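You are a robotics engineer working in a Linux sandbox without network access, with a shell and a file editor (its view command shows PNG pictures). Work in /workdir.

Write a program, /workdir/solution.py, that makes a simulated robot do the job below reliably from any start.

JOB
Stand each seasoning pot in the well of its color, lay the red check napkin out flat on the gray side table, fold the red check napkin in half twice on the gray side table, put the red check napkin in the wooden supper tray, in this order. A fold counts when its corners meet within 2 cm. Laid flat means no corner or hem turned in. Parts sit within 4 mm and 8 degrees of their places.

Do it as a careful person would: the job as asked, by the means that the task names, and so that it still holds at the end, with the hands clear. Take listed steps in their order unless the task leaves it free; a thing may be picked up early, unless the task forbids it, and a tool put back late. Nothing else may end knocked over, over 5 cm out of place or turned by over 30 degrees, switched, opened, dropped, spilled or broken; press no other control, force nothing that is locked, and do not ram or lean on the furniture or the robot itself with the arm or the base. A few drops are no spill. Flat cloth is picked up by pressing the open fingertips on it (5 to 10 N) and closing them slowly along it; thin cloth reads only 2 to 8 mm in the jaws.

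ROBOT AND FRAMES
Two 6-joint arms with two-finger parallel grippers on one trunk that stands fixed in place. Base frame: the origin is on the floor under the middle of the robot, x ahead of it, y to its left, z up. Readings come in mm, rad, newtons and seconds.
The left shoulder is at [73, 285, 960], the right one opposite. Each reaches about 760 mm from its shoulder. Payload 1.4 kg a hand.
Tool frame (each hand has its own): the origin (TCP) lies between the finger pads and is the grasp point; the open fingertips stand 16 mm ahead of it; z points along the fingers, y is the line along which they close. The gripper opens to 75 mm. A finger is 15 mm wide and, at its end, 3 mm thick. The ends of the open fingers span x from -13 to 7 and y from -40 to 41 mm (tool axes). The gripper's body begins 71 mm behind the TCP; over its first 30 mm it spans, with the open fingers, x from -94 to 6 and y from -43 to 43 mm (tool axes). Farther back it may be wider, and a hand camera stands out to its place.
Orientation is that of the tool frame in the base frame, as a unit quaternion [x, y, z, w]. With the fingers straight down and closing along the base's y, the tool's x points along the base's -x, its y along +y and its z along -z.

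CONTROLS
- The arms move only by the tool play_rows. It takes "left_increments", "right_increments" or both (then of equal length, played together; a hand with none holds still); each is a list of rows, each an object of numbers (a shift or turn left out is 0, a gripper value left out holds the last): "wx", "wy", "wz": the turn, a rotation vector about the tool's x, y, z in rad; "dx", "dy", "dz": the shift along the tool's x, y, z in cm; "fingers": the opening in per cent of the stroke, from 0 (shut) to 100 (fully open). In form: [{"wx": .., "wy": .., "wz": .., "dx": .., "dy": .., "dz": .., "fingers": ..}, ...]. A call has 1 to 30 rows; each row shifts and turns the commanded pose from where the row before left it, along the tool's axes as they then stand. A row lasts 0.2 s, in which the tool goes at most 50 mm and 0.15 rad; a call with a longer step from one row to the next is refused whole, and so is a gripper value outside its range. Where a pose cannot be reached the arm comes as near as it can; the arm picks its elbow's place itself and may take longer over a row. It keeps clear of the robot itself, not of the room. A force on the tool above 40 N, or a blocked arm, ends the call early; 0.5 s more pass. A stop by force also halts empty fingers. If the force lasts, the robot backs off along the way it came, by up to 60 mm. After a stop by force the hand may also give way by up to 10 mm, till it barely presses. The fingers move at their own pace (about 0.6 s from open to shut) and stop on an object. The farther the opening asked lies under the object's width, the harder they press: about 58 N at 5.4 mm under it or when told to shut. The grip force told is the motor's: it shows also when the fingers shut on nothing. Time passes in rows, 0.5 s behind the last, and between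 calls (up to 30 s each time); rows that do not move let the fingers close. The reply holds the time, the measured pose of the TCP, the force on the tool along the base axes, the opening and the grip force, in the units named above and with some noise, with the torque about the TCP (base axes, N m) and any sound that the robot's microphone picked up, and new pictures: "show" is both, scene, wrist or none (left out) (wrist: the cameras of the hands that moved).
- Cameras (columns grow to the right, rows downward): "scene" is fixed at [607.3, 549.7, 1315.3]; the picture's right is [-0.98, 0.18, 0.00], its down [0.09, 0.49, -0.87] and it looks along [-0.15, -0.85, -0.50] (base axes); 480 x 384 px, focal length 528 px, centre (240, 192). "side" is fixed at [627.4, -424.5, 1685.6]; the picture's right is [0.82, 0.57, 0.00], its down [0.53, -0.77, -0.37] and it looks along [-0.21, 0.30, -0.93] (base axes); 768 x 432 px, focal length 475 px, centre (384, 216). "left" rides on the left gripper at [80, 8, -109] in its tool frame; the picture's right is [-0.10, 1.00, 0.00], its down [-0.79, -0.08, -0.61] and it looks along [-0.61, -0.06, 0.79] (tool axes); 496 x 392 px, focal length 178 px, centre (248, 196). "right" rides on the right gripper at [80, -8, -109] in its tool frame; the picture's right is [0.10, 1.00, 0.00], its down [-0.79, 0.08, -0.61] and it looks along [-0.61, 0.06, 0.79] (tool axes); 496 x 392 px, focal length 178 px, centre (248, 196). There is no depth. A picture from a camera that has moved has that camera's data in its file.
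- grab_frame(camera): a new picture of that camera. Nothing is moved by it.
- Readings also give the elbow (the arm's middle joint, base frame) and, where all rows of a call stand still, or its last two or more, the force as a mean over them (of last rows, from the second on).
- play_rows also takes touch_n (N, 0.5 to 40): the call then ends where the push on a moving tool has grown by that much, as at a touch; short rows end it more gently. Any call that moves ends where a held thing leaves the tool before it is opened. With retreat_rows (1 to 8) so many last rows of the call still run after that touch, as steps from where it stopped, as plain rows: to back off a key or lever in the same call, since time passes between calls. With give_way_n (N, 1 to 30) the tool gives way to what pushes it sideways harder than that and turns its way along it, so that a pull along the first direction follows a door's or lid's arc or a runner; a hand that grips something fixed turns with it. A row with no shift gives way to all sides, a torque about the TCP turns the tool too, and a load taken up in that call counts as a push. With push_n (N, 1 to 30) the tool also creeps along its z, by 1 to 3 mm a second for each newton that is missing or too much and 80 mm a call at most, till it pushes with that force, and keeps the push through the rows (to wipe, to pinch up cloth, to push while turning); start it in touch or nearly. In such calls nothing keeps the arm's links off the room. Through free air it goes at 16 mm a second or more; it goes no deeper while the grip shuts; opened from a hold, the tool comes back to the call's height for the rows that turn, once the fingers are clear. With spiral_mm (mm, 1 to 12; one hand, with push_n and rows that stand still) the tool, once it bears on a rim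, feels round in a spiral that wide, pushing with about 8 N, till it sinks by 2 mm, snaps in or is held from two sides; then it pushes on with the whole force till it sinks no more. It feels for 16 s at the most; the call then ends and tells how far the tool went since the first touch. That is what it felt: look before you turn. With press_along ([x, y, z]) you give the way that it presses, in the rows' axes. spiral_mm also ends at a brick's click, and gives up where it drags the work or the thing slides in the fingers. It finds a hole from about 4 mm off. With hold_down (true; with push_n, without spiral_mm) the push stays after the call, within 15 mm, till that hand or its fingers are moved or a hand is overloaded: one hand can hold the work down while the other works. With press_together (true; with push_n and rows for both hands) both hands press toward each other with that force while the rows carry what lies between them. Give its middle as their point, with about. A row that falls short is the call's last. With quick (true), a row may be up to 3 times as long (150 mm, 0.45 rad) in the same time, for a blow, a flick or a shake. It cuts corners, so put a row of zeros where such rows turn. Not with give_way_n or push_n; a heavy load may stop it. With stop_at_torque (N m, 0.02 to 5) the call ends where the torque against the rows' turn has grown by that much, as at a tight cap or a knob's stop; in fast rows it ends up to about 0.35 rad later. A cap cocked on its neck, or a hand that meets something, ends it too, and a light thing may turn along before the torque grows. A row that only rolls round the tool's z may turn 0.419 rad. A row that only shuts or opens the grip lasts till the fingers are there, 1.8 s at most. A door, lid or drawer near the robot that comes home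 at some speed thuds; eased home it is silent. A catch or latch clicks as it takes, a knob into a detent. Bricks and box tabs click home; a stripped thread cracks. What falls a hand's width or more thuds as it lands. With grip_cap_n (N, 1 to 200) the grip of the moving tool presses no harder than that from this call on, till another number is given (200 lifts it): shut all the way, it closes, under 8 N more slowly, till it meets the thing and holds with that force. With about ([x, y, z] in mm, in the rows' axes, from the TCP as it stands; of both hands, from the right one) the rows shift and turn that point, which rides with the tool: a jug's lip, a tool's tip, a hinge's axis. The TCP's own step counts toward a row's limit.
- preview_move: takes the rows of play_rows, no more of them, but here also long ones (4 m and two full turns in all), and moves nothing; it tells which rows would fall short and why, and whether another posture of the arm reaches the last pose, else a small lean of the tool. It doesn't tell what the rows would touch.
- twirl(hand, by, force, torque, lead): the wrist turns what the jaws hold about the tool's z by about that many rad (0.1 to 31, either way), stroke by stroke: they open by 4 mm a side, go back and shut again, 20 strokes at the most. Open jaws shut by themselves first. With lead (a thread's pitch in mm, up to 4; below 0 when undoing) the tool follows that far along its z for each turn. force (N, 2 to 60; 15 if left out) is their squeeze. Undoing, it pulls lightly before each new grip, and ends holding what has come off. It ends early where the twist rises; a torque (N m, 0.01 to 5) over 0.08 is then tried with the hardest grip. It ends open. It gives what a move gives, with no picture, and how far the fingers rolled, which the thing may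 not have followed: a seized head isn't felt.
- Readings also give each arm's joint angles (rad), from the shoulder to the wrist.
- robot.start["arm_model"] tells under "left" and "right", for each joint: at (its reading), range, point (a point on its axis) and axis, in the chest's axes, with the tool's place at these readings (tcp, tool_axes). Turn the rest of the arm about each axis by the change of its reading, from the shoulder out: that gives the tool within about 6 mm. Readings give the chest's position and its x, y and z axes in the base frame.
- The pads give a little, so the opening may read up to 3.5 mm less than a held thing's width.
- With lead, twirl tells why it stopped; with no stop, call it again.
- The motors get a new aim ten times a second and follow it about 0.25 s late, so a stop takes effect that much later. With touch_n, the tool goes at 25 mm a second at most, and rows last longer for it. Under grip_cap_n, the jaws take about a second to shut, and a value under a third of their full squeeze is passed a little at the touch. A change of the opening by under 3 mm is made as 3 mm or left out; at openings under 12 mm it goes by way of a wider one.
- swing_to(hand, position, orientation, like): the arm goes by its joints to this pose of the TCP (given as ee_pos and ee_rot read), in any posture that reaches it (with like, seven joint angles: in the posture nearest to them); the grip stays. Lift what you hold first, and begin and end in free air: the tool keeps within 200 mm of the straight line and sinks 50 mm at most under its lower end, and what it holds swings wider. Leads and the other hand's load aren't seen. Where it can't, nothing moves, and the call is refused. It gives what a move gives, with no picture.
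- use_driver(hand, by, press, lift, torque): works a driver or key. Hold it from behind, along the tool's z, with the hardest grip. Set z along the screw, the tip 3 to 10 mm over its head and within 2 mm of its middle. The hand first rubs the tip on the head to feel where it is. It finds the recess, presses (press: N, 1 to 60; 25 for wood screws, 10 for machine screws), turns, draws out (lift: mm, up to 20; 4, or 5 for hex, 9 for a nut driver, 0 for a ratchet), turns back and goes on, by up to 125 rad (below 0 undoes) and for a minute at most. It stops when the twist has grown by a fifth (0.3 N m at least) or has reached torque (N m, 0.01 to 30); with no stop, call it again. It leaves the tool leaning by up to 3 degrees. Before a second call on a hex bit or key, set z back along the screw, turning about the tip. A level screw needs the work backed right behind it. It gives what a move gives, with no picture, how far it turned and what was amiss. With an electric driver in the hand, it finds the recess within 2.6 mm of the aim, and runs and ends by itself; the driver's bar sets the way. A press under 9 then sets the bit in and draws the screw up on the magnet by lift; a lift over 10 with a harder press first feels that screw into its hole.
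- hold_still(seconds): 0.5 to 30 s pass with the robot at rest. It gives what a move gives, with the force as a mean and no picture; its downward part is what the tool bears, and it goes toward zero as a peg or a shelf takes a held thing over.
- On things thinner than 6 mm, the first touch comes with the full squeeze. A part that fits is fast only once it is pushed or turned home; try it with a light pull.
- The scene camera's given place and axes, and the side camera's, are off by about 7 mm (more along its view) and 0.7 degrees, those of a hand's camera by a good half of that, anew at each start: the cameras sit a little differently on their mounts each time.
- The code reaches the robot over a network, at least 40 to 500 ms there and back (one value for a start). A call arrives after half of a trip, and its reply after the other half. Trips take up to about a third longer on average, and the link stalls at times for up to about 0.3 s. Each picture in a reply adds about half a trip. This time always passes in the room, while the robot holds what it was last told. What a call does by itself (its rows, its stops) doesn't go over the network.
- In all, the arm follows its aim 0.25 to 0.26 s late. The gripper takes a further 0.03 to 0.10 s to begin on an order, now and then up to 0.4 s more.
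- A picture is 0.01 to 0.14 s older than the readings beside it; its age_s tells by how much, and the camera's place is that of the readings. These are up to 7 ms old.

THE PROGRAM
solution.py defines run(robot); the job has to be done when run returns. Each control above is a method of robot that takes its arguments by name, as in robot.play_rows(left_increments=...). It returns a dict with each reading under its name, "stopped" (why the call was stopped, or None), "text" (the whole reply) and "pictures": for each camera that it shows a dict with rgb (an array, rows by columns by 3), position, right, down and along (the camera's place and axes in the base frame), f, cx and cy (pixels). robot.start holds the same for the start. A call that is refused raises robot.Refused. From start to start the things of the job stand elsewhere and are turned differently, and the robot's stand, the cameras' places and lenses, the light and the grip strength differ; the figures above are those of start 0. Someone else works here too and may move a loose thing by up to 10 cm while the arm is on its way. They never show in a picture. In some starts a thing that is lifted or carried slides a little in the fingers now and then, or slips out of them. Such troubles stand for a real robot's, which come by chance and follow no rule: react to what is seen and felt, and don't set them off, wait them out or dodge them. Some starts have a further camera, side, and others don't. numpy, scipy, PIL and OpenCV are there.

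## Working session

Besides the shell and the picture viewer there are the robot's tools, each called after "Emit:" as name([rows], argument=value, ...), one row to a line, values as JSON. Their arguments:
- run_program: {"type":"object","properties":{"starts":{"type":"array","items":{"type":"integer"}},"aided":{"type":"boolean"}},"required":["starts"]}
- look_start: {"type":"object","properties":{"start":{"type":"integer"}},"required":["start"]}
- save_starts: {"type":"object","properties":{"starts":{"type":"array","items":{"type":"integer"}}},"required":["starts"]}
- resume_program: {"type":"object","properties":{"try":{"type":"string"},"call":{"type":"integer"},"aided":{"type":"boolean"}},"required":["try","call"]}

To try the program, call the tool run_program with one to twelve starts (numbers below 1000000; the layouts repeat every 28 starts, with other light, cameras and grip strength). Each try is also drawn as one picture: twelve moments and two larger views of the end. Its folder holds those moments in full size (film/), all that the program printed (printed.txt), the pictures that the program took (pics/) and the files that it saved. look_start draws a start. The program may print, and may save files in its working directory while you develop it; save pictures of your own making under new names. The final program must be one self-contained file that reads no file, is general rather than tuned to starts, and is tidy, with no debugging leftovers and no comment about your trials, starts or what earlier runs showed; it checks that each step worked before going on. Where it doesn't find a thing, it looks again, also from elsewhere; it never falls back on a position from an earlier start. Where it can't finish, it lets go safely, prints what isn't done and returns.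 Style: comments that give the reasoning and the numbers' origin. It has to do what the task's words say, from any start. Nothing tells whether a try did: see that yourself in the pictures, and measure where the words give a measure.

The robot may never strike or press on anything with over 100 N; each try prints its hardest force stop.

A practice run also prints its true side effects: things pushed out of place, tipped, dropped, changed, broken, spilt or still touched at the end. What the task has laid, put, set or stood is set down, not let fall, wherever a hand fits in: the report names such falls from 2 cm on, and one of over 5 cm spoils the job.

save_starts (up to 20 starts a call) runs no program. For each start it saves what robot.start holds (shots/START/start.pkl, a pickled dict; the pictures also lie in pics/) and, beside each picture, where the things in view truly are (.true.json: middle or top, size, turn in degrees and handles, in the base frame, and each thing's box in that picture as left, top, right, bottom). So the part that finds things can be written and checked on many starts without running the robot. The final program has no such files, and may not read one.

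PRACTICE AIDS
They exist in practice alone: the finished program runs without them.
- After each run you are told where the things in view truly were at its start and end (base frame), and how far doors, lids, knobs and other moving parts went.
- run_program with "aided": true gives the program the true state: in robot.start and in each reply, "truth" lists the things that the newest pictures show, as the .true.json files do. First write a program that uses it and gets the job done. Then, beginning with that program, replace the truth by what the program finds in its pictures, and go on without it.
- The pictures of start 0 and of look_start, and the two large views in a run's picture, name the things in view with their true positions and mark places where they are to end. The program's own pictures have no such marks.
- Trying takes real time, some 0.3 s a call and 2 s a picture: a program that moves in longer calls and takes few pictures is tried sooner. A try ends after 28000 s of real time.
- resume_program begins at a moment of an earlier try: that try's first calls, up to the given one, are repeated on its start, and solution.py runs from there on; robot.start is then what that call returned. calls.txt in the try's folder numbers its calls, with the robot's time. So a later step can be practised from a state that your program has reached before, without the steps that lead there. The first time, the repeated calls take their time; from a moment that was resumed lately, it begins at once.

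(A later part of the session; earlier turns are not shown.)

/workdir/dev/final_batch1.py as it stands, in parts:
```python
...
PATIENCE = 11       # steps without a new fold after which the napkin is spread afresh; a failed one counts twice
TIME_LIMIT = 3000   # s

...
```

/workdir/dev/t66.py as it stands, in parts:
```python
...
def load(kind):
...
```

Emit:
run_program(starts=[200,201,202,203,204,205,206,207,208,209], aided=false)

```text
start 200: the program ran to its end; ended at 1333 s after 667 calls; force stops 0; side effects: none; picture: runs/137_start200/film.png
truly, at the start (base frame, mm): white seasoning pot middle [375.0, -416.0, 768.0], turned -114.0 degrees; black seasoning pot middle [424.0, -107.0, 768.0], turned 159.0 degrees; red seasoning pot middle [358.0, -482.0, 768.0], turned -145.0 degrees; green seasoning pot middle [377.0, -335.0, 768.0], turned -61.0 degrees; red check napkin middle [566.0, -34.0, 759.0], its own corners [[525.0, -70.0, 744.0], [604.0, -113.0, 741.0], [628.0, -66.0, 745.0], [497.0, 96.0, 746.0]], 22% lying open; gray side table top [535.0, 65.0, 740.0], turned -90.0 degrees; wooden supper tray top [607.0, -380.0, 745.0], turned -90.0 degrees; wooden supper tray middle [580.0, -380.0, 752.0], turned -90.0 degrees; piston ring middle [470.0, 170.0, 744.0], turned -90.0 degrees; hand wheel middle [397.0, 285.0, 747.0], turned -90.0 degrees; piston middle [475.0, 255.0, 757.0], turned -90.0 degrees; roll of ground lamb middle [560.0, 167.0, 777.0], turned -90.0 degrees; small ceramic coaster middle [560.0, 167.0, 743.0], turned 0.0 degrees; stuffer barrel middle [560.0, 249.0, 782.0], turned -90.0 degrees; stuffing nozzle middle [400.0, 382.0, 750.0], turned 0.0 degrees
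truly, at the end (base frame, mm): white seasoning pot middle [469.0, -305.0, 774.0], turned -99.0 degrees; black seasoning pot middle [467.0, -359.0, 774.0], turned 158.0 degrees; red seasoning pot middle [469.0, -413.0, 774.0], turned -130.0 degrees; green seasoning pot middle [468.0, -467.0, 774.0], turned -62.0 degrees; red check napkin middle [609.0, -382.0, 750.0], its own corners [[555.0, -292.0, 747.0], [557.0, -288.0, 747.0], [545.0, -322.0, 751.0], [567.0, -323.0, 749.0]], 27% lying open; gray side table top [535.0, 65.0, 740.0], turned -90.0 degrees; wooden supper tray top [606.0, -388.0, 745.0], turned -90.0 degrees; hand wheel middle [397.0, 285.0, 747.0], turned -90.0 degrees; stuffing nozzle middle [400.0, 382.0, 750.0], turned 0.0 degrees; piston middle [475.0, 255.0, 757.0], turned -90.0 degrees; piston ring middle [470.0, 170.0, 744.0], turned -90.0 degrees; stuffer base middle [523.0, 385.0, 820.0], turned -90.0 degrees; stuffer barrel middle [560.0, 249.0, 782.0], turned -90.0 degrees; wooden supper tray middle [579.0, -388.0, 752.0], turned -90.0 degrees; roll of ground lamb middle [560.0, 167.0, 777.0], turned -90.0 degrees; crossbar middle [493.0, 560.0, 746.0], turned -90.0 degrees
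879 s: the napkin lies flat
967 s: the napkin is folded once
1197 s: the napkin is folded twice
Done: the pots are in their wells, and the folded napkin is in the tray.

start 201: the program ran to its end; ended at 3055 s after 1733 calls; force stops 0; side effects: none; picture: runs/137_start201/film.png
truly, at the start (base frame, mm): white seasoning pot middle [345.0, -388.0, 768.0], turned -59.0 degrees; black seasoning pot middle [333.0, -273.0, 768.0], turned 123.0 degrees; red seasoning pot middle [313.0, -474.0, 768.0], turned 106.0 degrees; green seasoning pot middle [343.0, -176.0, 768.0], turned 4.0 degrees; red check napkin middle [476.0, -38.0, 759.0], its own corners [[421.0, -47.0, 745.0], [481.0, -111.0, 741.0], [541.0, -50.0, 766.0], [486.0, 98.0, 741.0]], 23% lying open; gray side table top [485.0, 65.0, 740.0], turned -90.0 degrees; wooden supper tray top [557.0, -380.0, 745.0], turned -90.0 degrees; piston ring middle [420.0, 170.0, 744.0], turned -90.0 degrees; roll of ground lamb middle [510.0, 167.0, 777.0], turned -90.0 degrees; wooden supper tray middle [530.0, -380.0, 752.0], turned -90.0 degrees; small ceramic coaster middle [510.0, 167.0, 743.0], turned 0.0 degrees; hand wheel middle [347.0, 285.0, 747.0], turned -90.0 degrees; piston middle [425.0, 255.0, 757.0], turned -90.0 degrees; stuffer barrel middle [510.0, 249.0, 782.0], turned -90.0 degrees
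truly, at the end (base frame, mm): white seasoning pot middle [420.0, -299.0, 774.0], turned 16.0 degrees; black seasoning pot middle [419.0, -353.0, 774.0], turned 123.0 degrees; red seasoning pot middle [418.0, -408.0, 774.0], turned 2.0 degrees; green seasoning pot middle [420.0, -460.0, 774.0], turned 12.0 degrees; red check napkin middle [442.0, -76.0, 742.0], its own corners [[582.0, -212.0, 741.0], [585.0, 62.0, 741.0], [299.0, 73.0, 741.0], [307.0, -204.0, 750.0]], 94% lying open; gray side table top [485.0, 65.0, 740.0], turned -90.0 degrees; wooden supper tray top [557.0, -380.0, 745.0], turned -90.0 degrees; hand wheel middle [347.0, 285.0, 747.0], turned -90.0 degrees; stuffing nozzle middle [350.0, 382.0, 750.0], turned 0.0 degrees; piston middle [425.0, 255.0, 757.0], turned -90.0 degrees; piston ring middle [420.0, 170.0, 744.0], turned -90.0 degrees; stuffer base middle [473.0, 385.0, 820.0], turned -90.0 degrees; stuffer barrel middle [510.0, 249.0, 782.0], turned -90.0 degrees; wooden supper tray middle [530.0, -380.0, 752.0], turned -90.0 degrees; roll of ground lamb middle [510.0, 167.0, 777.0], turned -90.0 degrees; small ceramic coaster middle [510.0, 167.0, 743.0], turned 0.0 degrees
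745 s: the napkin lies flat
876 s: the corners of fold 1 do not meet
876 s: the napkin has to be spread afresh
1126 s: the right hand has no way to [ 319. -171.  753.]
1434 s: the napkin lies flat
1509 s: the napkin is folded once
1710 s: the corners of fold 2 do not meet
1710 s: the napkin has to be spread afresh
1912 s: the left hand has no way to [554. -21. 766.]
Not done: the napkin is not laid flat

start 202: the program ran to its end; ended at 3062 s after 1684 calls; force stops 0; side effects: none; picture: runs/137_start202/film.png
truly, at the start (base frame, mm): white seasoning pot middle [245.0, -316.0, 768.0], turned -4.0 degrees; black seasoning pot middle [294.0, -382.0, 768.0], turned 66.0 degrees; red seasoning pot middle [256.0, -237.0, 768.0], turned -7.0 degrees; green seasoning pot middle [297.0, -172.0, 768.0], turned -3.0 degrees; red check napkin middle [423.0, 13.0, 761.0], its own corners [[377.0, 27.0, 741.0], [411.0, -65.0, 741.0], [456.0, -42.0, 742.0], [459.0, 134.0, 741.0]], 21% lying open; gray side table top [435.0, 115.0, 740.0], turned -90.0 degrees; wooden supper tray top [507.0, -330.0, 745.0], turned -90.0 degrees; piston ring middle [370.0, 220.0, 744.0], turned -90.0 degrees; wooden supper tray middle [480.0, -330.0, 752.0], turned -90.0 degrees; roll of ground lamb middle [460.0, 217.0, 777.0], turned -90.0 degrees; small ceramic coaster middle [460.0, 217.0, 743.0], turned 0.0 degrees; piston middle [375.0, 305.0, 757.0], turned -90.0 degrees; stuffer barrel middle [460.0, 299.0, 782.0], turned -90.0 degrees; hand wheel middle [297.0, 335.0, 747.0], turned -90.0 degrees
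truly, at the end (base frame, mm): white seasoning pot middle [368.0, -258.0, 774.0], turned 115.0 degrees; black seasoning pot middle [365.0, -313.0, 774.0], turned 20.0 degrees; red seasoning pot middle [364.0, -367.0, 774.0], turned -143.0 degrees; green seasoning pot middle [365.0, -420.0, 774.0], turned -5.0 degrees; red check napkin middle [356.0, -27.0, 742.0], its own corners [[481.0, -108.0, 741.0], [221.0, -169.0, 740.0], [217.0, 122.0, 729.0], [502.0, 106.0, 744.0]], 92% lying open; gray side table top [435.0, 115.0, 740.0], turned -90.0 degrees; wooden supper tray top [504.0, -342.0, 745.0], turned -91.0 degrees; hand wheel middle [297.0, 335.0, 747.0], turned -90.0 degrees; piston middle [375.0, 305.0, 757.0], turned -90.0 degrees; piston ring middle [370.0, 220.0, 744.0], turned -90.0 degrees; stuffer barrel middle [460.0, 299.0, 782.0], turned -90.0 degrees; stuffer base middle [423.0, 435.0, 820.0], turned -90.0 degrees; roll of ground lamb middle [460.0, 217.0, 777.0], turned -90.0 degrees; wooden supper tray middle [477.0, -342.0, 752.0], turned -91.0 degrees; small ceramic coaster middle [460.0, 217.0, 743.0], turned 0.0 degrees; leaflet middle [579.0, 435.0, 887.0], turned -90.0 degrees
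Not done: the napkin is not laid flat

start 203: the program ran to its end; ended at 3057 s after 1723 calls; force stops 0; side effects: none; picture: runs/137_start203/film.png
truly, at the start (base frame, mm): white seasoning pot middle [454.0, -269.0, 768.0], turned -70.0 degrees; black seasoning pot middle [349.0, -370.0, 768.0], turned -85.0 degrees; red seasoning pot middle [324.0, -436.0, 768.0], turned -49.0 degrees; green seasoning pot middle [292.0, -379.0, 768.0], turned 1.0 degrees; red check napkin middle [510.0, -151.0, 763.0], its own corners [[446.0, -130.0, 741.0], [469.0, -227.0, 741.0], [569.0, -169.0, 741.0], [537.0, -32.0, 741.0]], 22% lying open; gray side table top [485.0, 15.0, 740.0], turned -90.0 degrees; wooden supper tray top [557.0, -430.0, 745.0], turned -90.0 degrees; piston ring middle [420.0, 120.0, 744.0], turned -90.0 degrees; wooden supper tray middle [530.0, -430.0, 752.0], turned -90.0 degrees; roll of ground lamb middle [510.0, 117.0, 777.0], turned -90.0 degrees; hand wheel middle [347.0, 235.0, 747.0], turned -90.0 degrees; piston middle [425.0, 205.0, 757.0], turned -90.0 degrees; small ceramic coaster middle [510.0, 117.0, 743.0], turned 0.0 degrees; stuffer barrel middle [510.0, 199.0, 782.0], turned -90.0 degrees; stuffing nozzle middle [350.0, 332.0, 750.0], turned 0.0 degrees; stuffer base middle [473.0, 335.0, 820.0], turned -90.0 degrees
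truly, at the end (base frame, mm): white seasoning pot middle [420.0, -348.0, 774.0], turned -70.0 degrees; black seasoning pot middle [419.0, -402.0, 774.0], turned -10.0 degrees; red seasoning pot middle [420.0, -457.0, 774.0], turned 10.0 degrees; green seasoning pot middle [419.0, -511.0, 774.0], turned 16.0 degrees; red check napkin middle [555.0, -442.0, 750.0], its own corners [[500.0, -358.0, 748.0], [494.0, -360.0, 747.0], [496.0, -359.0, 747.0], [513.0, -380.0, 756.0]], 25% lying open; gray side table top [485.0, 15.0, 740.0], turned -90.0 degrees; wooden supper tray top [557.0, -430.0, 745.0], turned -90.0 degrees; stuffing nozzle middle [350.0, 332.0, 750.0], turned 0.0 degrees; hand wheel middle [347.0, 235.0, 747.0], turned -90.0 degrees; piston middle [425.0, 205.0, 757.0], turned -90.0 degrees; stuffer base middle [473.0, 335.0, 820.0], turned -90.0 degrees; piston ring middle [420.0, 120.0, 744.0], turned -90.0 degrees; stuffer barrel middle [510.0, 199.0, 782.0], turned -90.0 degrees; wooden supper tray middle [530.0, -430.0, 752.0], turned -90.0 degrees; roll of ground lamb middle [510.0, 117.0, 777.0], turned -90.0 degrees; leaflet middle [629.0, 335.0, 887.0], turned -90.0 degrees
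1022 s: the napkin lies flat
1151 s: the napkin is folded once
1348 s: the corners of fold 2 do not meet
1348 s: the napkin has to be spread afresh
2637 s: the napkin lies flat
2770 s: the napkin is folded once
2963 s: the napkin is folded twice
Not done: the napkin is not in the tray

start 204: the program ran to its end; ended at 3038 s after 1729 calls; force stops 0; side effects: none; picture: runs/137_start204/film.png
truly, at the start (base frame, mm): white seasoning pot middle [368.0, -444.0, 768.0], turned 72.0 degrees; black seasoning pot middle [411.0, -136.0, 768.0], turned 63.0 degrees; red seasoning pot middle [388.0, -383.0, 768.0], turned -131.0 degrees; green seasoning pot middle [390.0, -257.0, 768.0], turned 27.0 degrees; red check napkin middle [611.0, -31.0, 765.0], its own corners [[561.0, -13.0, 741.0], [585.0, -108.0, 741.0], [646.0, -93.0, 741.0], [623.0, 86.0, 741.0]], 20% lying open; gray side table top [535.0, 65.0, 740.0], turned -90.0 degrees; wooden supper tray top [607.0, -380.0, 745.0], turned -90.0 degrees; piston ring middle [470.0, 170.0, 744.0], turned -90.0 degrees; hand wheel middle [397.0, 285.0, 747.0], turned -90.0 degrees; roll of ground lamb middle [560.0, 167.0, 777.0], turned -90.0 degrees; piston middle [475.0, 255.0, 757.0], turned -90.0 degrees; small ceramic coaster middle [560.0, 167.0, 743.0], turned 0.0 degrees; wooden supper tray middle [580.0, -380.0, 752.0], turned -90.0 degrees; stuffer barrel middle [560.0, 249.0, 782.0], turned -90.0 degrees; stuffing nozzle middle [400.0, 382.0, 750.0], turned 0.0 degrees
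truly, at the end (base frame, mm): white seasoning pot middle [471.0, -301.0, 774.0], turned 117.0 degrees; black seasoning pot middle [469.0, -354.0, 774.0], turned 62.0 degrees; red seasoning pot middle [469.0, -408.0, 774.0], turned -71.0 degrees; green seasoning pot middle [469.0, -462.0, 774.0], turned 26.0 degrees; red check napkin middle [451.0, -29.0, 742.0], its own corners [[591.0, 50.0, 742.0], [594.0, 49.0, 741.0], [310.0, 28.0, 732.0], [311.0, 15.0, 749.0]], 50% lying open; gray side table top [535.0, 65.0, 740.0], turned -90.0 degrees; wooden supper tray top [607.0, -383.0, 745.0], turned -90.0 degrees; hand wheel middle [397.0, 285.0, 747.0], turned -90.0 degrees; stuffing nozzle middle [400.0, 382.0, 750.0], turned 0.0 degrees; spindle middle [405.0, 490.0, 784.0], turned 0.0 degrees; spindle holder middle [405.0, 490.0, 755.0], turned -90.0 degrees; piston middle [475.0, 255.0, 757.0], turned -90.0 degrees; piston ring middle [470.0, 170.0, 744.0], turned -90.0 degrees; stuffer base middle [523.0, 385.0, 820.0], turned -90.0 degrees; stuffer barrel middle [560.0, 249.0, 782.0], turned -90.0 degrees; wooden supper tray middle [580.0, -383.0, 752.0], turned -90.0 degrees
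1412 s: the napkin has slipped
1814 s: the napkin lies flat
1947 s: the napkin is folded once
2136 s: the corners of fold 2 do not meet
2136 s: the napkin has to be spread afresh
2786 s: the napkin lies flat
2920 s: the napkin is folded once
Not done: the napkin is not folded twice

start 205: the program ran to its end; ended at 3288 s after 1968 calls; force stops 0; side effects: none; picture: runs/137_start205/film.png
truly, at the start (base frame, mm): white seasoning pot middle [346.0, -505.0, 768.0], turned 146.0 degrees; black seasoning pot middle [380.0, -275.0, 768.0], turned -149.0 degrees; red seasoning pot middle [338.0, -586.0, 768.0], turned 33.0 degrees; green seasoning pot middle [322.0, -404.0, 768.0], turned 15.0 degrees; red check napkin middle [538.0, -178.0, 759.0], its own corners [[482.0, -189.0, 741.0], [546.0, -257.0, 742.0], [597.0, -215.0, 755.0], [525.0, -35.0, 741.0]], 24% lying open; gray side table top [485.0, -35.0, 740.0], turned -90.0 degrees; wooden supper tray top [557.0, -480.0, 745.0], turned -90.0 degrees; piston ring middle [420.0, 70.0, 744.0], turned -90.0 degrees; hand wheel middle [347.0, 185.0, 747.0], turned -90.0 degrees; roll of ground lamb middle [510.0, 67.0, 777.0], turned -90.0 degrees; piston middle [425.0, 155.0, 757.0], turned -90.0 degrees; small ceramic coaster middle [510.0, 67.0, 743.0], turned 0.0 degrees; stuffer barrel middle [510.0, 149.0, 782.0], turned -90.0 degrees; wooden supper tray middle [530.0, -480.0, 752.0], turned -90.0 degrees; stuffing nozzle middle [350.0, 282.0, 750.0], turned 0.0 degrees; stuffer base middle [473.0, 285.0, 820.0], turned -90.0 degrees
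truly, at the end (base frame, mm): white seasoning pot middle [418.0, -399.0, 774.0], turned 161.0 degrees; black seasoning pot middle [420.0, -452.0, 774.0], turned -150.0 degrees; red seasoning pot middle [429.0, -508.0, 778.0], turned 94.0 degrees; green seasoning pot middle [420.0, -561.0, 774.0], turned 15.0 degrees; red check napkin middle [440.0, -161.0, 743.0], its own corners [[574.0, -314.0, 745.0], [582.0, -29.0, 741.0], [308.0, -17.0, 745.0], [291.0, -290.0, 747.0]], 94% lying open; gray side table top [485.0, -35.0, 740.0], turned -90.0 degrees; wooden supper tray top [557.0, -480.0, 745.0], turned -90.0 degrees; stuffing nozzle middle [350.0, 282.0, 750.0], turned 0.0 degrees; hand wheel middle [347.0, 185.0, 747.0], turned -90.0 degrees; stuffer base middle [473.0, 285.0, 820.0], turned -90.0 degrees; piston middle [425.0, 155.0, 757.0], turned -90.0 degrees; crossbar middle [443.0, 460.0, 746.0], turned -90.0 degrees; stuffer barrel middle [510.0, 149.0, 782.0], turned -90.0 degrees; piston ring middle [420.0, 70.0, 744.0], turned -90.0 degrees; wooden supper tray middle [530.0, -480.0, 752.0], turned -90.0 degrees; clamp plate middle [515.0, 460.0, 745.0], turned -90.0 degrees
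1865 s: the napkin lies flat
2015 s: the corners of fold 1 do not meet
2015 s: the napkin has to be spread afresh
2075 s: the left hand has no way to [552. -75. 765.]
Not done: the napkin is not laid flat; not seated: the red pot

start 206: the program ran to its end; ended at 1841 s after 1035 calls; force stops 0; side effects: none; picture: runs/137_start206/film.png
truly, at the start (base frame, mm): white seasoning pot middle [329.0, -483.0, 768.0], turned -54.0 degrees; black seasoning pot middle [328.0, -318.0, 768.0], turned -29.0 degrees; red seasoning pot middle [320.0, -549.0, 768.0], turned 21.0 degrees; green seasoning pot middle [392.0, -276.0, 768.0], turned -112.0 degrees; red check napkin middle [516.0, -100.0, 756.0], its own corners [[459.0, -115.0, 741.0], [514.0, -184.0, 741.0], [575.0, -143.0, 741.0], [492.0, 26.0, 741.0]], 24% lying open; gray side table top [485.0, 15.0, 740.0], turned -90.0 degrees; wooden supper tray top [557.0, -430.0, 745.0], turned -90.0 degrees; piston ring middle [420.0, 120.0, 744.0], turned -90.0 degrees; wooden supper tray middle [530.0, -430.0, 752.0], turned -90.0 degrees; roll of ground lamb middle [510.0, 117.0, 777.0], turned -90.0 degrees; hand wheel middle [347.0, 235.0, 747.0], turned -90.0 degrees; piston middle [425.0, 205.0, 757.0], turned -90.0 degrees; small ceramic coaster middle [510.0, 117.0, 743.0], turned 0.0 degrees; stuffer barrel middle [510.0, 199.0, 782.0], turned -90.0 degrees; stuffing nozzle middle [350.0, 332.0, 750.0], turned 0.0 degrees
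truly, at the end (base frame, mm): white seasoning pot middle [421.0, -352.0, 774.0], turned -40.0 degrees; black seasoning pot middle [419.0, -405.0, 774.0], turned -29.0 degrees; red seasoning pot middle [418.0, -459.0, 774.0], turned 111.0 degrees; green seasoning pot middle [419.0, -512.0, 774.0], turned -113.0 degrees; red check napkin middle [551.0, -433.0, 751.0], its own corners [[480.0, -374.0, 756.0], [503.0, -355.0, 751.0], [495.0, -354.0, 751.0], [490.0, -355.0, 752.0]], 25% lying open; gray side table top [485.0, 15.0, 740.0], turned -90.0 degrees; wooden supper tray top [557.0, -434.0, 745.0], turned -91.0 degrees; stuffing nozzle middle [350.0, 332.0, 750.0], turned 0.0 degrees; hand wheel middle [347.0, 235.0, 747.0], turned -90.0 degrees; spindle holder middle [355.0, 440.0, 755.0], turned -90.0 degrees; piston middle [425.0, 205.0, 757.0], turned -90.0 degrees; stuffer base middle [473.0, 335.0, 820.0], turned -90.0 degrees; piston ring middle [420.0, 120.0, 744.0], turned -90.0 degrees; stuffer barrel middle [510.0, 199.0, 782.0], turned -90.0 degrees; crossbar middle [443.0, 510.0, 746.0], turned -90.0 degrees; wooden supper tray middle [530.0, -434.0, 752.0], turned -91.0 degrees
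1407 s: the napkin lies flat
1542 s: the napkin is folded once
1734 s: the napkin is folded twice
Done: the pots are in their wells, and the folded napkin is in the tray.

start 207: the program ran to its end; ended at 2613 s after 1310 calls; force stops 0; side effects: none; picture: runs/137_start207/film.png
truly, at the start (base frame, mm): white seasoning pot middle [345.0, -416.0, 768.0], turned 70.0 degrees; black seasoning pot middle [341.0, -324.0, 768.0], turned -121.0 degrees; red seasoning pot middle [311.0, -495.0, 768.0], turned 68.0 degrees; green seasoning pot middle [407.0, -169.0, 768.0], turned 29.0 degrees; red check napkin middle [509.0, -111.0, 755.0], its own corners [[462.0, -123.0, 755.0], [521.0, -186.0, 742.0], [574.0, -138.0, 745.0], [516.0, 27.0, 742.0]], 23% lying open; gray side table top [485.0, 65.0, 740.0], turned -90.0 degrees; wooden supper tray top [557.0, -380.0, 745.0], turned -90.0 degrees; piston ring middle [420.0, 170.0, 744.0], turned -90.0 degrees; wooden supper tray middle [530.0, -380.0, 752.0], turned -90.0 degrees; roll of ground lamb middle [510.0, 167.0, 777.0], turned -90.0 degrees; hand wheel middle [347.0, 285.0, 747.0], turned -90.0 degrees; small ceramic coaster middle [510.0, 167.0, 743.0], turned 0.0 degrees; piston middle [425.0, 255.0, 757.0], turned -90.0 degrees; stuffer barrel middle [510.0, 249.0, 782.0], turned -90.0 degrees; stuffing nozzle middle [350.0, 382.0, 750.0], turned 0.0 degrees
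truly, at the end (base frame, mm): white seasoning pot middle [420.0, -300.0, 774.0], turned 85.0 degrees; black seasoning pot middle [420.0, -354.0, 774.0], turned -121.0 degrees; red seasoning pot middle [418.0, -407.0, 774.0], turned 143.0 degrees; green seasoning pot middle [419.0, -461.0, 774.0], turned 29.0 degrees; red check napkin middle [547.0, -384.0, 750.0], its own corners [[482.0, -307.0, 751.0], [480.0, -308.0, 752.0], [467.0, -337.0, 754.0], [489.0, -303.0, 753.0]], 27% lying open; gray side table top [485.0, 65.0, 740.0], turned -90.0 degrees; wooden supper tray top [557.0, -380.0, 745.0], turned -90.0 degrees; hand wheel middle [347.0, 285.0, 747.0], turned -90.0 degrees; stuffing nozzle middle [350.0, 382.0, 750.0], turned 0.0 degrees; spindle middle [355.0, 490.0, 784.0], turned 0.0 degrees; spindle holder middle [355.0, 490.0, 755.0], turned -90.0 degrees; piston middle [425.0, 255.0, 757.0], turned -90.0 degrees; piston ring middle [420.0, 170.0, 744.0], turned -90.0 degrees; stuffer base middle [473.0, 385.0, 820.0], turned -90.0 degrees; brass nut middle [333.0, 557.0, 747.0], turned 0.0 degrees; stuffer barrel middle [510.0, 249.0, 782.0], turned -90.0 degrees
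1704 s: the napkin lies flat
1787 s: the corners of fold 1 do not meet
1787 s: the napkin has to be spread afresh
2129 s: the napkin lies flat
2282 s: the napkin is folded once
2495 s: the napkin is folded twice
Done: the pots are in their wells, and the folded napkin is in the tray.

start 208: the program ran to its end; ended at 2327 s after 1141 calls; force stops 0; side effects: none; picture: runs/137_start208/film.png
truly, at the start (base frame, mm): white seasoning pot middle [349.0, -391.0, 768.0], turned -94.0 degrees; black seasoning pot middle [328.0, -209.0, 768.0], turned -130.0 degrees; red seasoning pot middle [304.0, -453.0, 768.0], turned -83.0 degrees; green seasoning pot middle [472.0, -209.0, 768.0], turned 67.0 degrees; red check napkin middle [472.0, -63.0, 762.0], its own corners [[417.0, -82.0, 745.0], [471.0, -143.0, 741.0], [514.0, -113.0, 741.0], [456.0, 76.0, 753.0]], 21% lying open; gray side table top [485.0, 65.0, 740.0], turned -90.0 degrees; wooden supper tray top [557.0, -380.0, 745.0], turned -90.0 degrees; wooden supper tray middle [530.0, -380.0, 752.0], turned -90.0 degrees; piston ring middle [420.0, 170.0, 744.0], turned -90.0 degrees; roll of ground lamb middle [510.0, 167.0, 777.0], turned -90.0 degrees; hand wheel middle [347.0, 285.0, 747.0], turned -90.0 degrees; piston middle [425.0, 255.0, 757.0], turned -90.0 degrees; small ceramic coaster middle [510.0, 167.0, 743.0], turned 0.0 degrees; stuffer barrel middle [510.0, 249.0, 782.0], turned -90.0 degrees; stuffing nozzle middle [350.0, 382.0, 750.0], turned 0.0 degrees
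truly, at the end (base frame, mm): white seasoning pot middle [420.0, -298.0, 774.0], turned -64.0 degrees; black seasoning pot middle [419.0, -352.0, 774.0], turned -131.0 degrees; red seasoning pot middle [419.0, -406.0, 774.0], turned 8.0 degrees; green seasoning pot middle [419.0, -460.0, 774.0], turned 67.0 degrees; red check napkin middle [552.0, -393.0, 750.0], its own corners [[486.0, -318.0, 749.0], [493.0, -326.0, 751.0], [488.0, -328.0, 752.0], [500.0, -302.0, 747.0]], 27% lying open; gray side table top [485.0, 65.0, 740.0], turned -90.0 degrees; wooden supper tray top [557.0, -380.0, 745.0], turned -90.0 degrees; hand wheel middle [347.0, 285.0, 747.0], turned -90.0 degrees; stuffing nozzle middle [350.0, 382.0, 750.0], turned 0.0 degrees; piston middle [425.0, 255.0, 757.0], turned -90.0 degrees; piston ring middle [420.0, 170.0, 744.0], turned -90.0 degrees; stuffer base middle [473.0, 385.0, 820.0], turned -90.0 degrees; stuffer barrel middle [510.0, 249.0, 782.0], turned -90.0 degrees; wooden supper tray middle [530.0, -380.0, 752.0], turned -90.0 degrees; roll of ground lamb middle [510.0, 167.0, 777.0], turned -90.0 degrees; small ceramic coaster middle [510.0, 167.0, 743.0], turned 0.0 degrees
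634 s: the napkin lies flat
788 s: the corners of fold 1 do not meet
788 s: the napkin has to be spread afresh
1277 s: the napkin lies flat
1430 s: the corners of fold 1 do not meet
1430 s: the napkin has to be spread afresh
1816 s: the napkin lies flat
1971 s: the napkin is folded once
2206 s: the napkin is folded twice
Done: the pots are in their wells, and the folded napkin is in the tray.

start 209: the program ran to its end; ended at 1567 s after 918 calls; force stops 0; side effects: none; picture: runs/137_start209/film.png
truly, at the start (base frame, mm): white seasoning pot middle [324.0, -368.0, 768.0], turned 4.0 degrees; black seasoning pot middle [458.0, -225.0, 768.0], turned -170.0 degrees; red seasoning pot middle [325.0, -437.0, 768.0], turned -176.0 degrees; green seasoning pot middle [319.0, -216.0, 768.0], turned 70.0 degrees; red check napkin middle [542.0, -19.0, 756.0], its own corners [[503.0, -31.0, 749.0], [553.0, -100.0, 741.0], [594.0, -53.0, 742.0], [500.0, 99.0, 741.0]], 23% lying open; gray side table top [485.0, 65.0, 740.0], turned -90.0 degrees; wooden supper tray top [557.0, -380.0, 745.0], turned -90.0 degrees; wooden supper tray middle [530.0, -380.0, 752.0], turned -90.0 degrees; piston ring middle [420.0, 170.0, 744.0], turned -90.0 degrees; roll of ground lamb middle [510.0, 167.0, 777.0], turned -90.0 degrees; hand wheel middle [347.0, 285.0, 747.0], turned -90.0 degrees; piston middle [425.0, 255.0, 757.0], turned -90.0 degrees; small ceramic coaster middle [510.0, 167.0, 743.0], turned 0.0 degrees; stuffer barrel middle [510.0, 249.0, 782.0], turned -90.0 degrees; stuffing nozzle middle [350.0, 382.0, 750.0], turned 0.0 degrees
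truly, at the end (base frame, mm): white seasoning pot middle [420.0, -299.0, 774.0], turned 5.0 degrees; black seasoning pot middle [418.0, -353.0, 774.0], turned 179.0 degrees; red seasoning pot middle [420.0, -408.0, 774.0], turned -85.0 degrees; green seasoning pot middle [418.0, -460.0, 774.0], turned 70.0 degrees; red check napkin middle [557.0, -386.0, 750.0], its own corners [[493.0, -303.0, 750.0], [490.0, -310.0, 749.0], [495.0, -311.0, 747.0], [509.0, -323.0, 750.0]], 26% lying open; gray side table top [485.0, 65.0, 740.0], turned -90.0 degrees; wooden supper tray top [557.0, -380.0, 745.0], turned -90.0 degrees; hand wheel middle [347.0, 285.0, 747.0], turned -90.0 degrees; piston middle [425.0, 255.0, 757.0], turned -90.0 degrees; piston ring middle [420.0, 170.0, 744.0], turned -90.0 degrees; stuffer base middle [473.0, 385.0, 820.0], turned -90.0 degrees; stuffer barrel middle [510.0, 249.0, 782.0], turned -90.0 degrees; wooden supper tray middle [530.0, -380.0, 752.0], turned -90.0 degrees; roll of ground lamb middle [510.0, 167.0, 777.0], turned -90.0 degrees; small ceramic coaster middle [510.0, 167.0, 743.0], turned 0.0 degrees; leaflet middle [629.0, 385.0, 887.0], turned -90.0 degrees
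1141 s: the napkin lies flat
1272 s: the napkin is folded once
1466 s: the napkin is folded twice
Done: the pots are in their wells, and the folded napkin is in the tray.
```

```bash
cd /workdir; sed -i 's/^TIME_LIMIT = 3000   # s/TIME_LIMIT = 12000  # s/' solution.py src/85_napkin.py; diff solution.py dev/final_batch1.py; python3 - <<'EOF'
import numpy as np,itertools
C={200:[[555,-292,747],[557,-288,747],[545,-322,751],[567,-323,749]],203:[[500,-358,748],[494,-360,747],[496,-359,747],[513,-380,756]],206:[[480,-374,756],[503,-355,751],[495,-354,751],[490,-355,752]],207:[[482,-307,751],[480,-308,752],[467,-337,754],[489,-303,753]],208:[[486,-318,749],[493,-326,751],[488,-328,752],[500,-302,747]],209:[[493,-303,750],[490,-310,749],[495,-311,747],[509,-323,750]]}
for k,c in C.items():
    c=np.array(c,float); print(k,'max',round(max(np.linalg.norm(a-b) for a,b in itertools.combinations(c,2))),'adjacent',[round(np.linalg.norm(c[i]-c[(i+1)%4])) for i in range(4)])
EOF
for s in 200 203 206 207 208 209; do echo $s $(ls runs/137_start$s/pics/*.png | tail -22 | xargs -n1 basename | tr '\n' ' '); done; sed -n '/^def overhang/,/^def corner_misread/p' solution.py; sed -n '/^def reach_across/,/^def overhang/p;/^def to_tray/,/^PATIENCE/p' solution.py; sed -n '/^def survey_cloth/,/^def /p' solution.py
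```

```text
2599c2599
< TIME_LIMIT = 12000  # s
---
> TIME_LIMIT = 3000   # s
200 max 36 adjacent [4, 36, 22, 33]
203 max 29 adjacent [6, 2, 28, 27]
206 max 30 adjacent [30, 8, 5, 22]
207 max 41 adjacent [2, 32, 41, 8]
208 max 29 adjacent [11, 5, 29, 21]
209 max 26 adjacent [8, 5, 19, 26]
200 608_left.png 611_right.png 613_right.png 615_right.png 618_left.png 621_right.png 635_left.png 651_left.png 654_right.png 656_right.png 658_right.png 678_left.png 681_right.png 683_right.png 685_right.png 706_left.png 709_right.png 711_right.png 713_right.png 717_right.png 719_right.png 722_right.png
203 828_left.png 831_right.png 833_right.png 835_right.png 871_left.png 874_right.png 876_right.png 878_right.png 882_right.png 886_left.png 925_left.png 928_right.png 930_right.png 932_right.png 935_right.png 939_left.png 980_left.png 983_right.png 985_right.png 987_right.png 990_right.png 995_left.png
206 875_left.png 878_right.png 880_right.png 882_right.png 886_left.png 889_right.png 902_left.png 903_right.png 922_left.png 925_right.png 927_right.png 929_right.png 953_left.png 956_right.png 958_right.png 960_right.png 984_left.png 987_right.png 989_right.png 991_right.png 995_left.png 998_right.png
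207 849_left.png 852_right.png 854_right.png 856_right.png 861_left.png 864_right.png 889_left.png 892_right.png 894_right.png 896_right.png 920_left.png 923_right.png 925_right.png 927_right.png 931_left.png 933_right.png 947_left.png 948_right.png 966_left.png 969_right.png 971_right.png 973_right.png
208 837_right.png 841_left.png 882_left.png 885_right.png 887_right.png 889_right.png 912_left.png 915_right.png 917_right.png 919_right.png 924_left.png 927_right.png 952_left.png 955_right.png 957_right.png 959_right.png 984_left.png 987_right.png 989_right.png 991_right.png 995_left.png 998_right.png
209 864_left.png 867_right.png 869_right.png 871_right.png 876_left.png 879_right.png 893_left.png 912_left.png 915_right.png 917_right.png 919_right.png 935_left.png 938_right.png 940_right.png 942_right.png 961_left.png 964_right.png 966_right.png 968_right.png 973_right.png 975_right.png 978_right.png
def overhang(sight, folds):
    """By how much a fold that has just been made is larger than the napkin's half at its corners, which lie ahead and,
    after the second fold, on the left. A corner that misses another one by 20 mm shows as 10 or more, unless it is hidden."""
    half = CHECK * CHECKS / 2
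    if folds == 1:
        return max(extent(sight, 0, 90) - half, extent(sight, 0, -90) - half, extent(sight, 90, 0) - 2 * half - 5)
    return max(extent(sight, 0, 90), extent(sight, 90, 0) - 5) - half


def corner_misread(sight, folds):
def to_tray(rig, sight, out, bite=35.0):
    """Take the folded napkin by the middle of its last crease, which faces `out`, and draw it over the rim into the tray.
    It stays low and the fingers do not tilt, so that its layers keep their hold on each other."""
    hand, opening, centre = "right", bite + 10, at(sight.points.mean(0), CLOTH_Z + 1)
    start = centre + (sight.reach(centre, out) - bite + opening / 2) * out
    (x, y, _), first = within(rig.cal.tray, start), bearing(out) - np.degrees(rig.cal.tray[2])
    # Each step has x, y, height and the way that the crease faces.
    steps = [(x + 10, y - 10, 13, first), (BAY[0] - 15, 230, 13, -45), (BAY[0] + 8, 195, 15, -70)]
    steps += [(BAY[0] + more, y, z, -90) for more, y, z in ((8, 165, 26), (5, 135, 42), (0, 70, 42), (0, 0, 30))]

    def plan_to(end):
        stations = [Station({hand: place(rig.cal.tray, [x, y, CLOTH_Z + z])}, rot_z(np.radians(heading + 90) + rig.cal.tray[2]), 8)
                    for x, y, z, heading in steps + [(BAY[0], end + 12, 19, -90), (BAY[0], end, 12, -90)]]
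        return plan_way(rig, [Station({hand: start}, rot_z(np.radians(bearing(out) + 90)), 100, {hand: 50 * UP})] + stations, opening)

    # The napkin trails the fingers by 140 mm, and its end has to come off the compartment's wall.
    plan = plan_to(-68) or plan_to(-56)
    if not plan:
        return False
    R = plan[1][0][hand][1]
    rig.travel(hand, tip_pose(start + 70 * UP, R), opening=opening)
    touch(rig, hand, start, R, opening, 6)
    shut(rig, [hand], 8, 6, still=-np.sign(R[:, 1] @ out))   # the inner finger would draw the top layer along
    taken = holds_cloth(rig, hand)
    if taken:
        lift_clear(rig, hand)
        follow(rig, plan[1][1:], step=12)
    let_go(rig, [hand], 24)
    return taken


def survey_bay(rig):
    """The tray's large compartment, and the table up to a hand's width before it."""
    poses = [rig.vantage("right", place(rig.cal.tray, BAY + offset), 950, heading, 5) for offset, heading in (([0, 50, 0], 10), ([20, -20, 0], 0))]
    rig.grip({"right": 75})
    views = [rig.look_from("right", pose) for pose in poses if pose]
    rig.park("right")
    return Sight(views, *(place(rig.cal.tray, BAY + corner) for corner in ([-112, -125, 0], [125, 190, 0])), TRAY_FLOOR_Z + 5)


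def lies_in_bay(rig, sight):
    """The tray's wood and shadows blur the outline, and the pinch has left a ridge, so this asks less than on the table."""
    inside = abs(within(rig.cal.tray, np.c_[sight.points, 0 * sight.points[:, 0]]) - BAY)[:, :2] < BAY_HALF + 5
    return bool(sight.patches) and len(sight.patches[0].nodes) > 44 and 0.21 < sight.share < 0.335 and inside.all(1).mean() > 0.95


# ------------------------------------------------------------------- the job
PATIENCE = 11       # steps without a new fold after which the napkin is spread afresh; a failed one counts twice
def survey_cloth(rig):
    """These views cover the free table from both sides, without the hand in the way."""
    views = []
    rig.park_both()
    rig.grip({hand: 75 for hand in SIDE})
    for hand, tour in (("left", [(-20, 410, -15)]), ("right", [(-150, 300, 5), (-40, 280, 10), (70, 320, 15)])):
        poses = [rig.vantage(hand, place(rig.room, [x, y, TABLE_Z]), 960, heading, 0) for x, y, heading in tour]
        views += [rig.look_from(hand, pose) for pose in poses if pose]
        rig.park(hand)
    region = place(rig.room, [-310, 100, 0]), place(rig.room, [WALLS[0], 522, 0]), CLOTH_Z - 1
    align([view for view in views if view.name == "right"], *region)
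    return Sight(views, *region)


class Hold:
    """Two points to pinch, on the napkin's side `out`."""

    def __init__(self, merit, points, out, on_hem):
        self.merit, self.out, self.on_hem = merit, unit(at(out, 0)), on_hem
        self.points = [at(point, CLOTH_Z) for point in points]
        self.middle = np.mean(self.points, 0)
        self.wide = on_hem and np.linalg.norm(points[1] - points[0]) > 160


class Flipping:
    """What is done with a hem that is held by its faces."""

    def onward(self, rig, points, push):
        return carrying(rig, on_line(rig, points, push), FLIPPING[:4]) + carrying(rig, on_line(rig, points, 0), FLIPPING[4:])

    def carry(self, rig, way):
        """Lift the napkin until it hangs before the table, and lay it down the other way up."""
        follow(rig, way[:3], step=20)
        follow(rig, way[3:], step=15)
        comb_out(rig)


class Hem(Flipping):
    """A piece of hem that lies in the open on the napkin's side `out`, as far as it can be followed. For both of
    its ends, `corners` tells whether a corner belongs there, `whole` whether that shows, and `ends` how far along it lies."""

    def __init__(self, sight, patch, k):
        junctions = patch.hems[k]
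        self.sight, self.out = sight, unit(np.mean([STEPS[k] @ patch.nodes[index][1] for index in junctions], 0))
        self.along = np.array([-self.out[1], self.out[0]])
        line = [patch.nodes[index][0] for index in junctions]
        (self.ends, self.hidden), (self.corners, self.whole) = np.zeros((2, 2)), np.zeros((2, 2), bool)
        for i, sign in enumerate((-1, 1)):
            step, side = STEPS[(k + sign) % 4], patch.hems[(k + sign) % 4]
            last = max(junctions, key=lambda index: step @ index)
            missing = step @ np.subtract(side[0], last) if len(side) > 1 else -1
            self.corners[i] = 0 <= missing < 5
            if self.corners[i]:
                self.ends[i] = sign * patch.nodes[last][0] @ self.along + CHECK * (1 + missing)
                self.whole[i] = all(patch.shows(sight, last + (missing + 0.5) * step + STEPS[k] / 2, way) for way in (step, STEPS[k]))
                self.hidden[i] = CHECK * missing * (not self.whole[i])
            else:
                line += list(sight.outline(patch.nodes[last][0] + CHECK * self.out, sign * self.along, self.out) - CHECK * self.out)
                self.ends[i] = max(sign * self.along @ point for point in line)
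        self.line = np.array(sorted(line, key=lambda point: point @ self.along))
        self.complete = self.corners.all() and patch.steps_across(STEPS[k - 1]) == CHECKS - 2
        self.merit = (60 + 7 * len(junctions) + self.spans(CORNER_INSET).sum() + 29 * (self.corners + 0.7 * self.whole).sum()
                      + self.complete * (40 + 40 * self.whole.sum()))
        if len(patch.hems[k - 2]) > 7 and patch.steps_across(STEPS[k]) < CHECKS - 2:
            self.merit -= 70   # this hem or the opposite one is a fold
        # A short straight edge without a corner may as well be a fold.
        self.sure = self.corners.any() or len(junctions) >= 10

    def spans(self, inset):
        """How far along the hem the hands go, if they keep `inset` from its corners."""
        spans = self.ends - np.where(self.corners, inset, 12)
        if not self.corners.all():
            spans -= ~self.corners * max(spans.sum() - (CHECK * CHECKS - 2 * np.mean(inset)), 0) / (~self.corners).sum()
        return spans

    def points(self, spans, depth):
        return np.array([s * self.along + (np.interp(s, self.line @ self.along, self.line @ self.out) + CHECK - depth) * self.out
                         for s in spans * [-1, 1]])

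    def hold(self):
        spans = self.spans(CORNER_INSET)
        spans += self.corners * np.clip(135 - spans.sum(), 0, 12)
        return Hold(self.merit, self.points(spans, CHECK), self.out, True)

    def abreast(self, depth):
        """A point for each hand, this deep in from the hem, when that faces the robot."""
        return dict(zip(SIDE, (at(point, CLOTH_Z) for point in self.points(self.spans(INSET + self.hidden), depth))))


class OpenSheet(Sheet, Flipping):
    """The napkin when it lies open but for its corners."""

    def __init__(self, rig, sight):
        super().__init__(rig, sight)
        for hand, sign in SIDE.items():
            missing = min(self.missing(sign * self.left, -self.ahead))
            self.insets[hand] += CHECK * min(missing, 4) * (missing > 1)

    def missing(self, side, end):
        """How many checks do not show at the corner in these directions, along its end and along its side."""
        corner = self.middle + (self.half_width - 0.5) * side + (CHECKS - 1) / 2 * end
        return [next((k for k in range(CHECKS) if self.patch.shows(self.sight, corner - k * along, out)), CHECKS)
                for along, out in ((side, end), (end, side))]


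def hems(sight):
```

```bash
cd /workdir; cat > dev/t90.py <<'EOF'
import glob,os,json,sys,re
import numpy as np,cv2
sys.path.insert(0,'/workdir')
rows=[]
TR={200:(580,-388),203:(530,-430),206:(530,-434),207:(530,-380),208:(530,-380),209:(530,-380)}
for s in TR:
    fs=sorted(glob.glob(f'/workdir/runs/137_start{s}/pics/*_*.png'),key=lambda f:int(os.path.basename(f).split('_')[0]))
    fs=[f for f in fs if 'left' in f or 'right' in f]
    n=[int(os.path.basename(f).split('_')[0]) for f in fs]
    # surveys: a left view followed by three right ones
    sv=[i for i in range(len(fs)-3) if 'left' in fs[i] and all('right' in fs[i+k] for k in (1,2,3)) and n[i+3]-n[i]<12]
    print(s,[n[i] for i in sv[-5:]],n[-8:])
    def ortho(f,z,x0,x1,y0,y1,k=1.0):
        j=json.load(open(f[:-4]+'.json')); j=j.get('camera',j) if isinstance(j.get('camera'),dict) else j
        im=cv2.imread(f)
        X,Y=np.mgrid[x1:x0:-1/k,y1:y0:-1/k]; P=np.stack([X,Y,0*X+z],-1)-j['position']
        d=P@np.array(j['along']); u=j['cx']+j['f']*(P@np.array(j['right']))/d; v=j['cy']+j['f']*(P@np.array(j['down']))/d
        return cv2.remap(im,u.astype('f4'),v.astype('f4'),cv2.INTER_CUBIC)
    tx,ty=TR[s]
    tiles=[ortho(fs[i+1],744,tx-300,tx,ty+150,ty+450) for i in sv[-4:-1]]
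    i=sv[-1]
    tiles+=[ortho(f,750,tx-120,tx+130,ty-125,ty+125,1.2) for f in fs[i+4:i+5]]
    while len(tiles)<4: tiles.append(tiles[0]*0)
    rows.append(np.hstack([cv2.resize(t,(300,300)) for t in tiles]))
cv2.imwrite('/workdir/dev/m137.png',np.hstack([np.vstack(rows[:3]),np.vstack(rows[3:])]))
EOF
timeout 40 python3 dev/t90.py
```

```text
200 [575, 608, 651, 678, 706] [685, 706, 709, 711, 713, 717, 719, 722]
203 [1630, 1662, 1694, 1739, 1762] [1742, 1744, 1746, 1762, 1765, 1767, 1769, 1794]
206 [953, 984, 1029, 1053, 1080] [1060, 1080, 1083, 1085, 1087, 1091, 1093, 1096]
207 [1236, 1267, 1312, 1337, 1362] [1344, 1362, 1365, 1367, 1369, 1373, 1375, 1378]
208 [1062, 1094, 1141, 1164, 1190] [1172, 1190, 1193, 1195, 1197, 1201, 1203, 1206]
209 [833, 864, 912, 935, 961] [942, 961, 964, 966, 968, 973, 975, 978]
```

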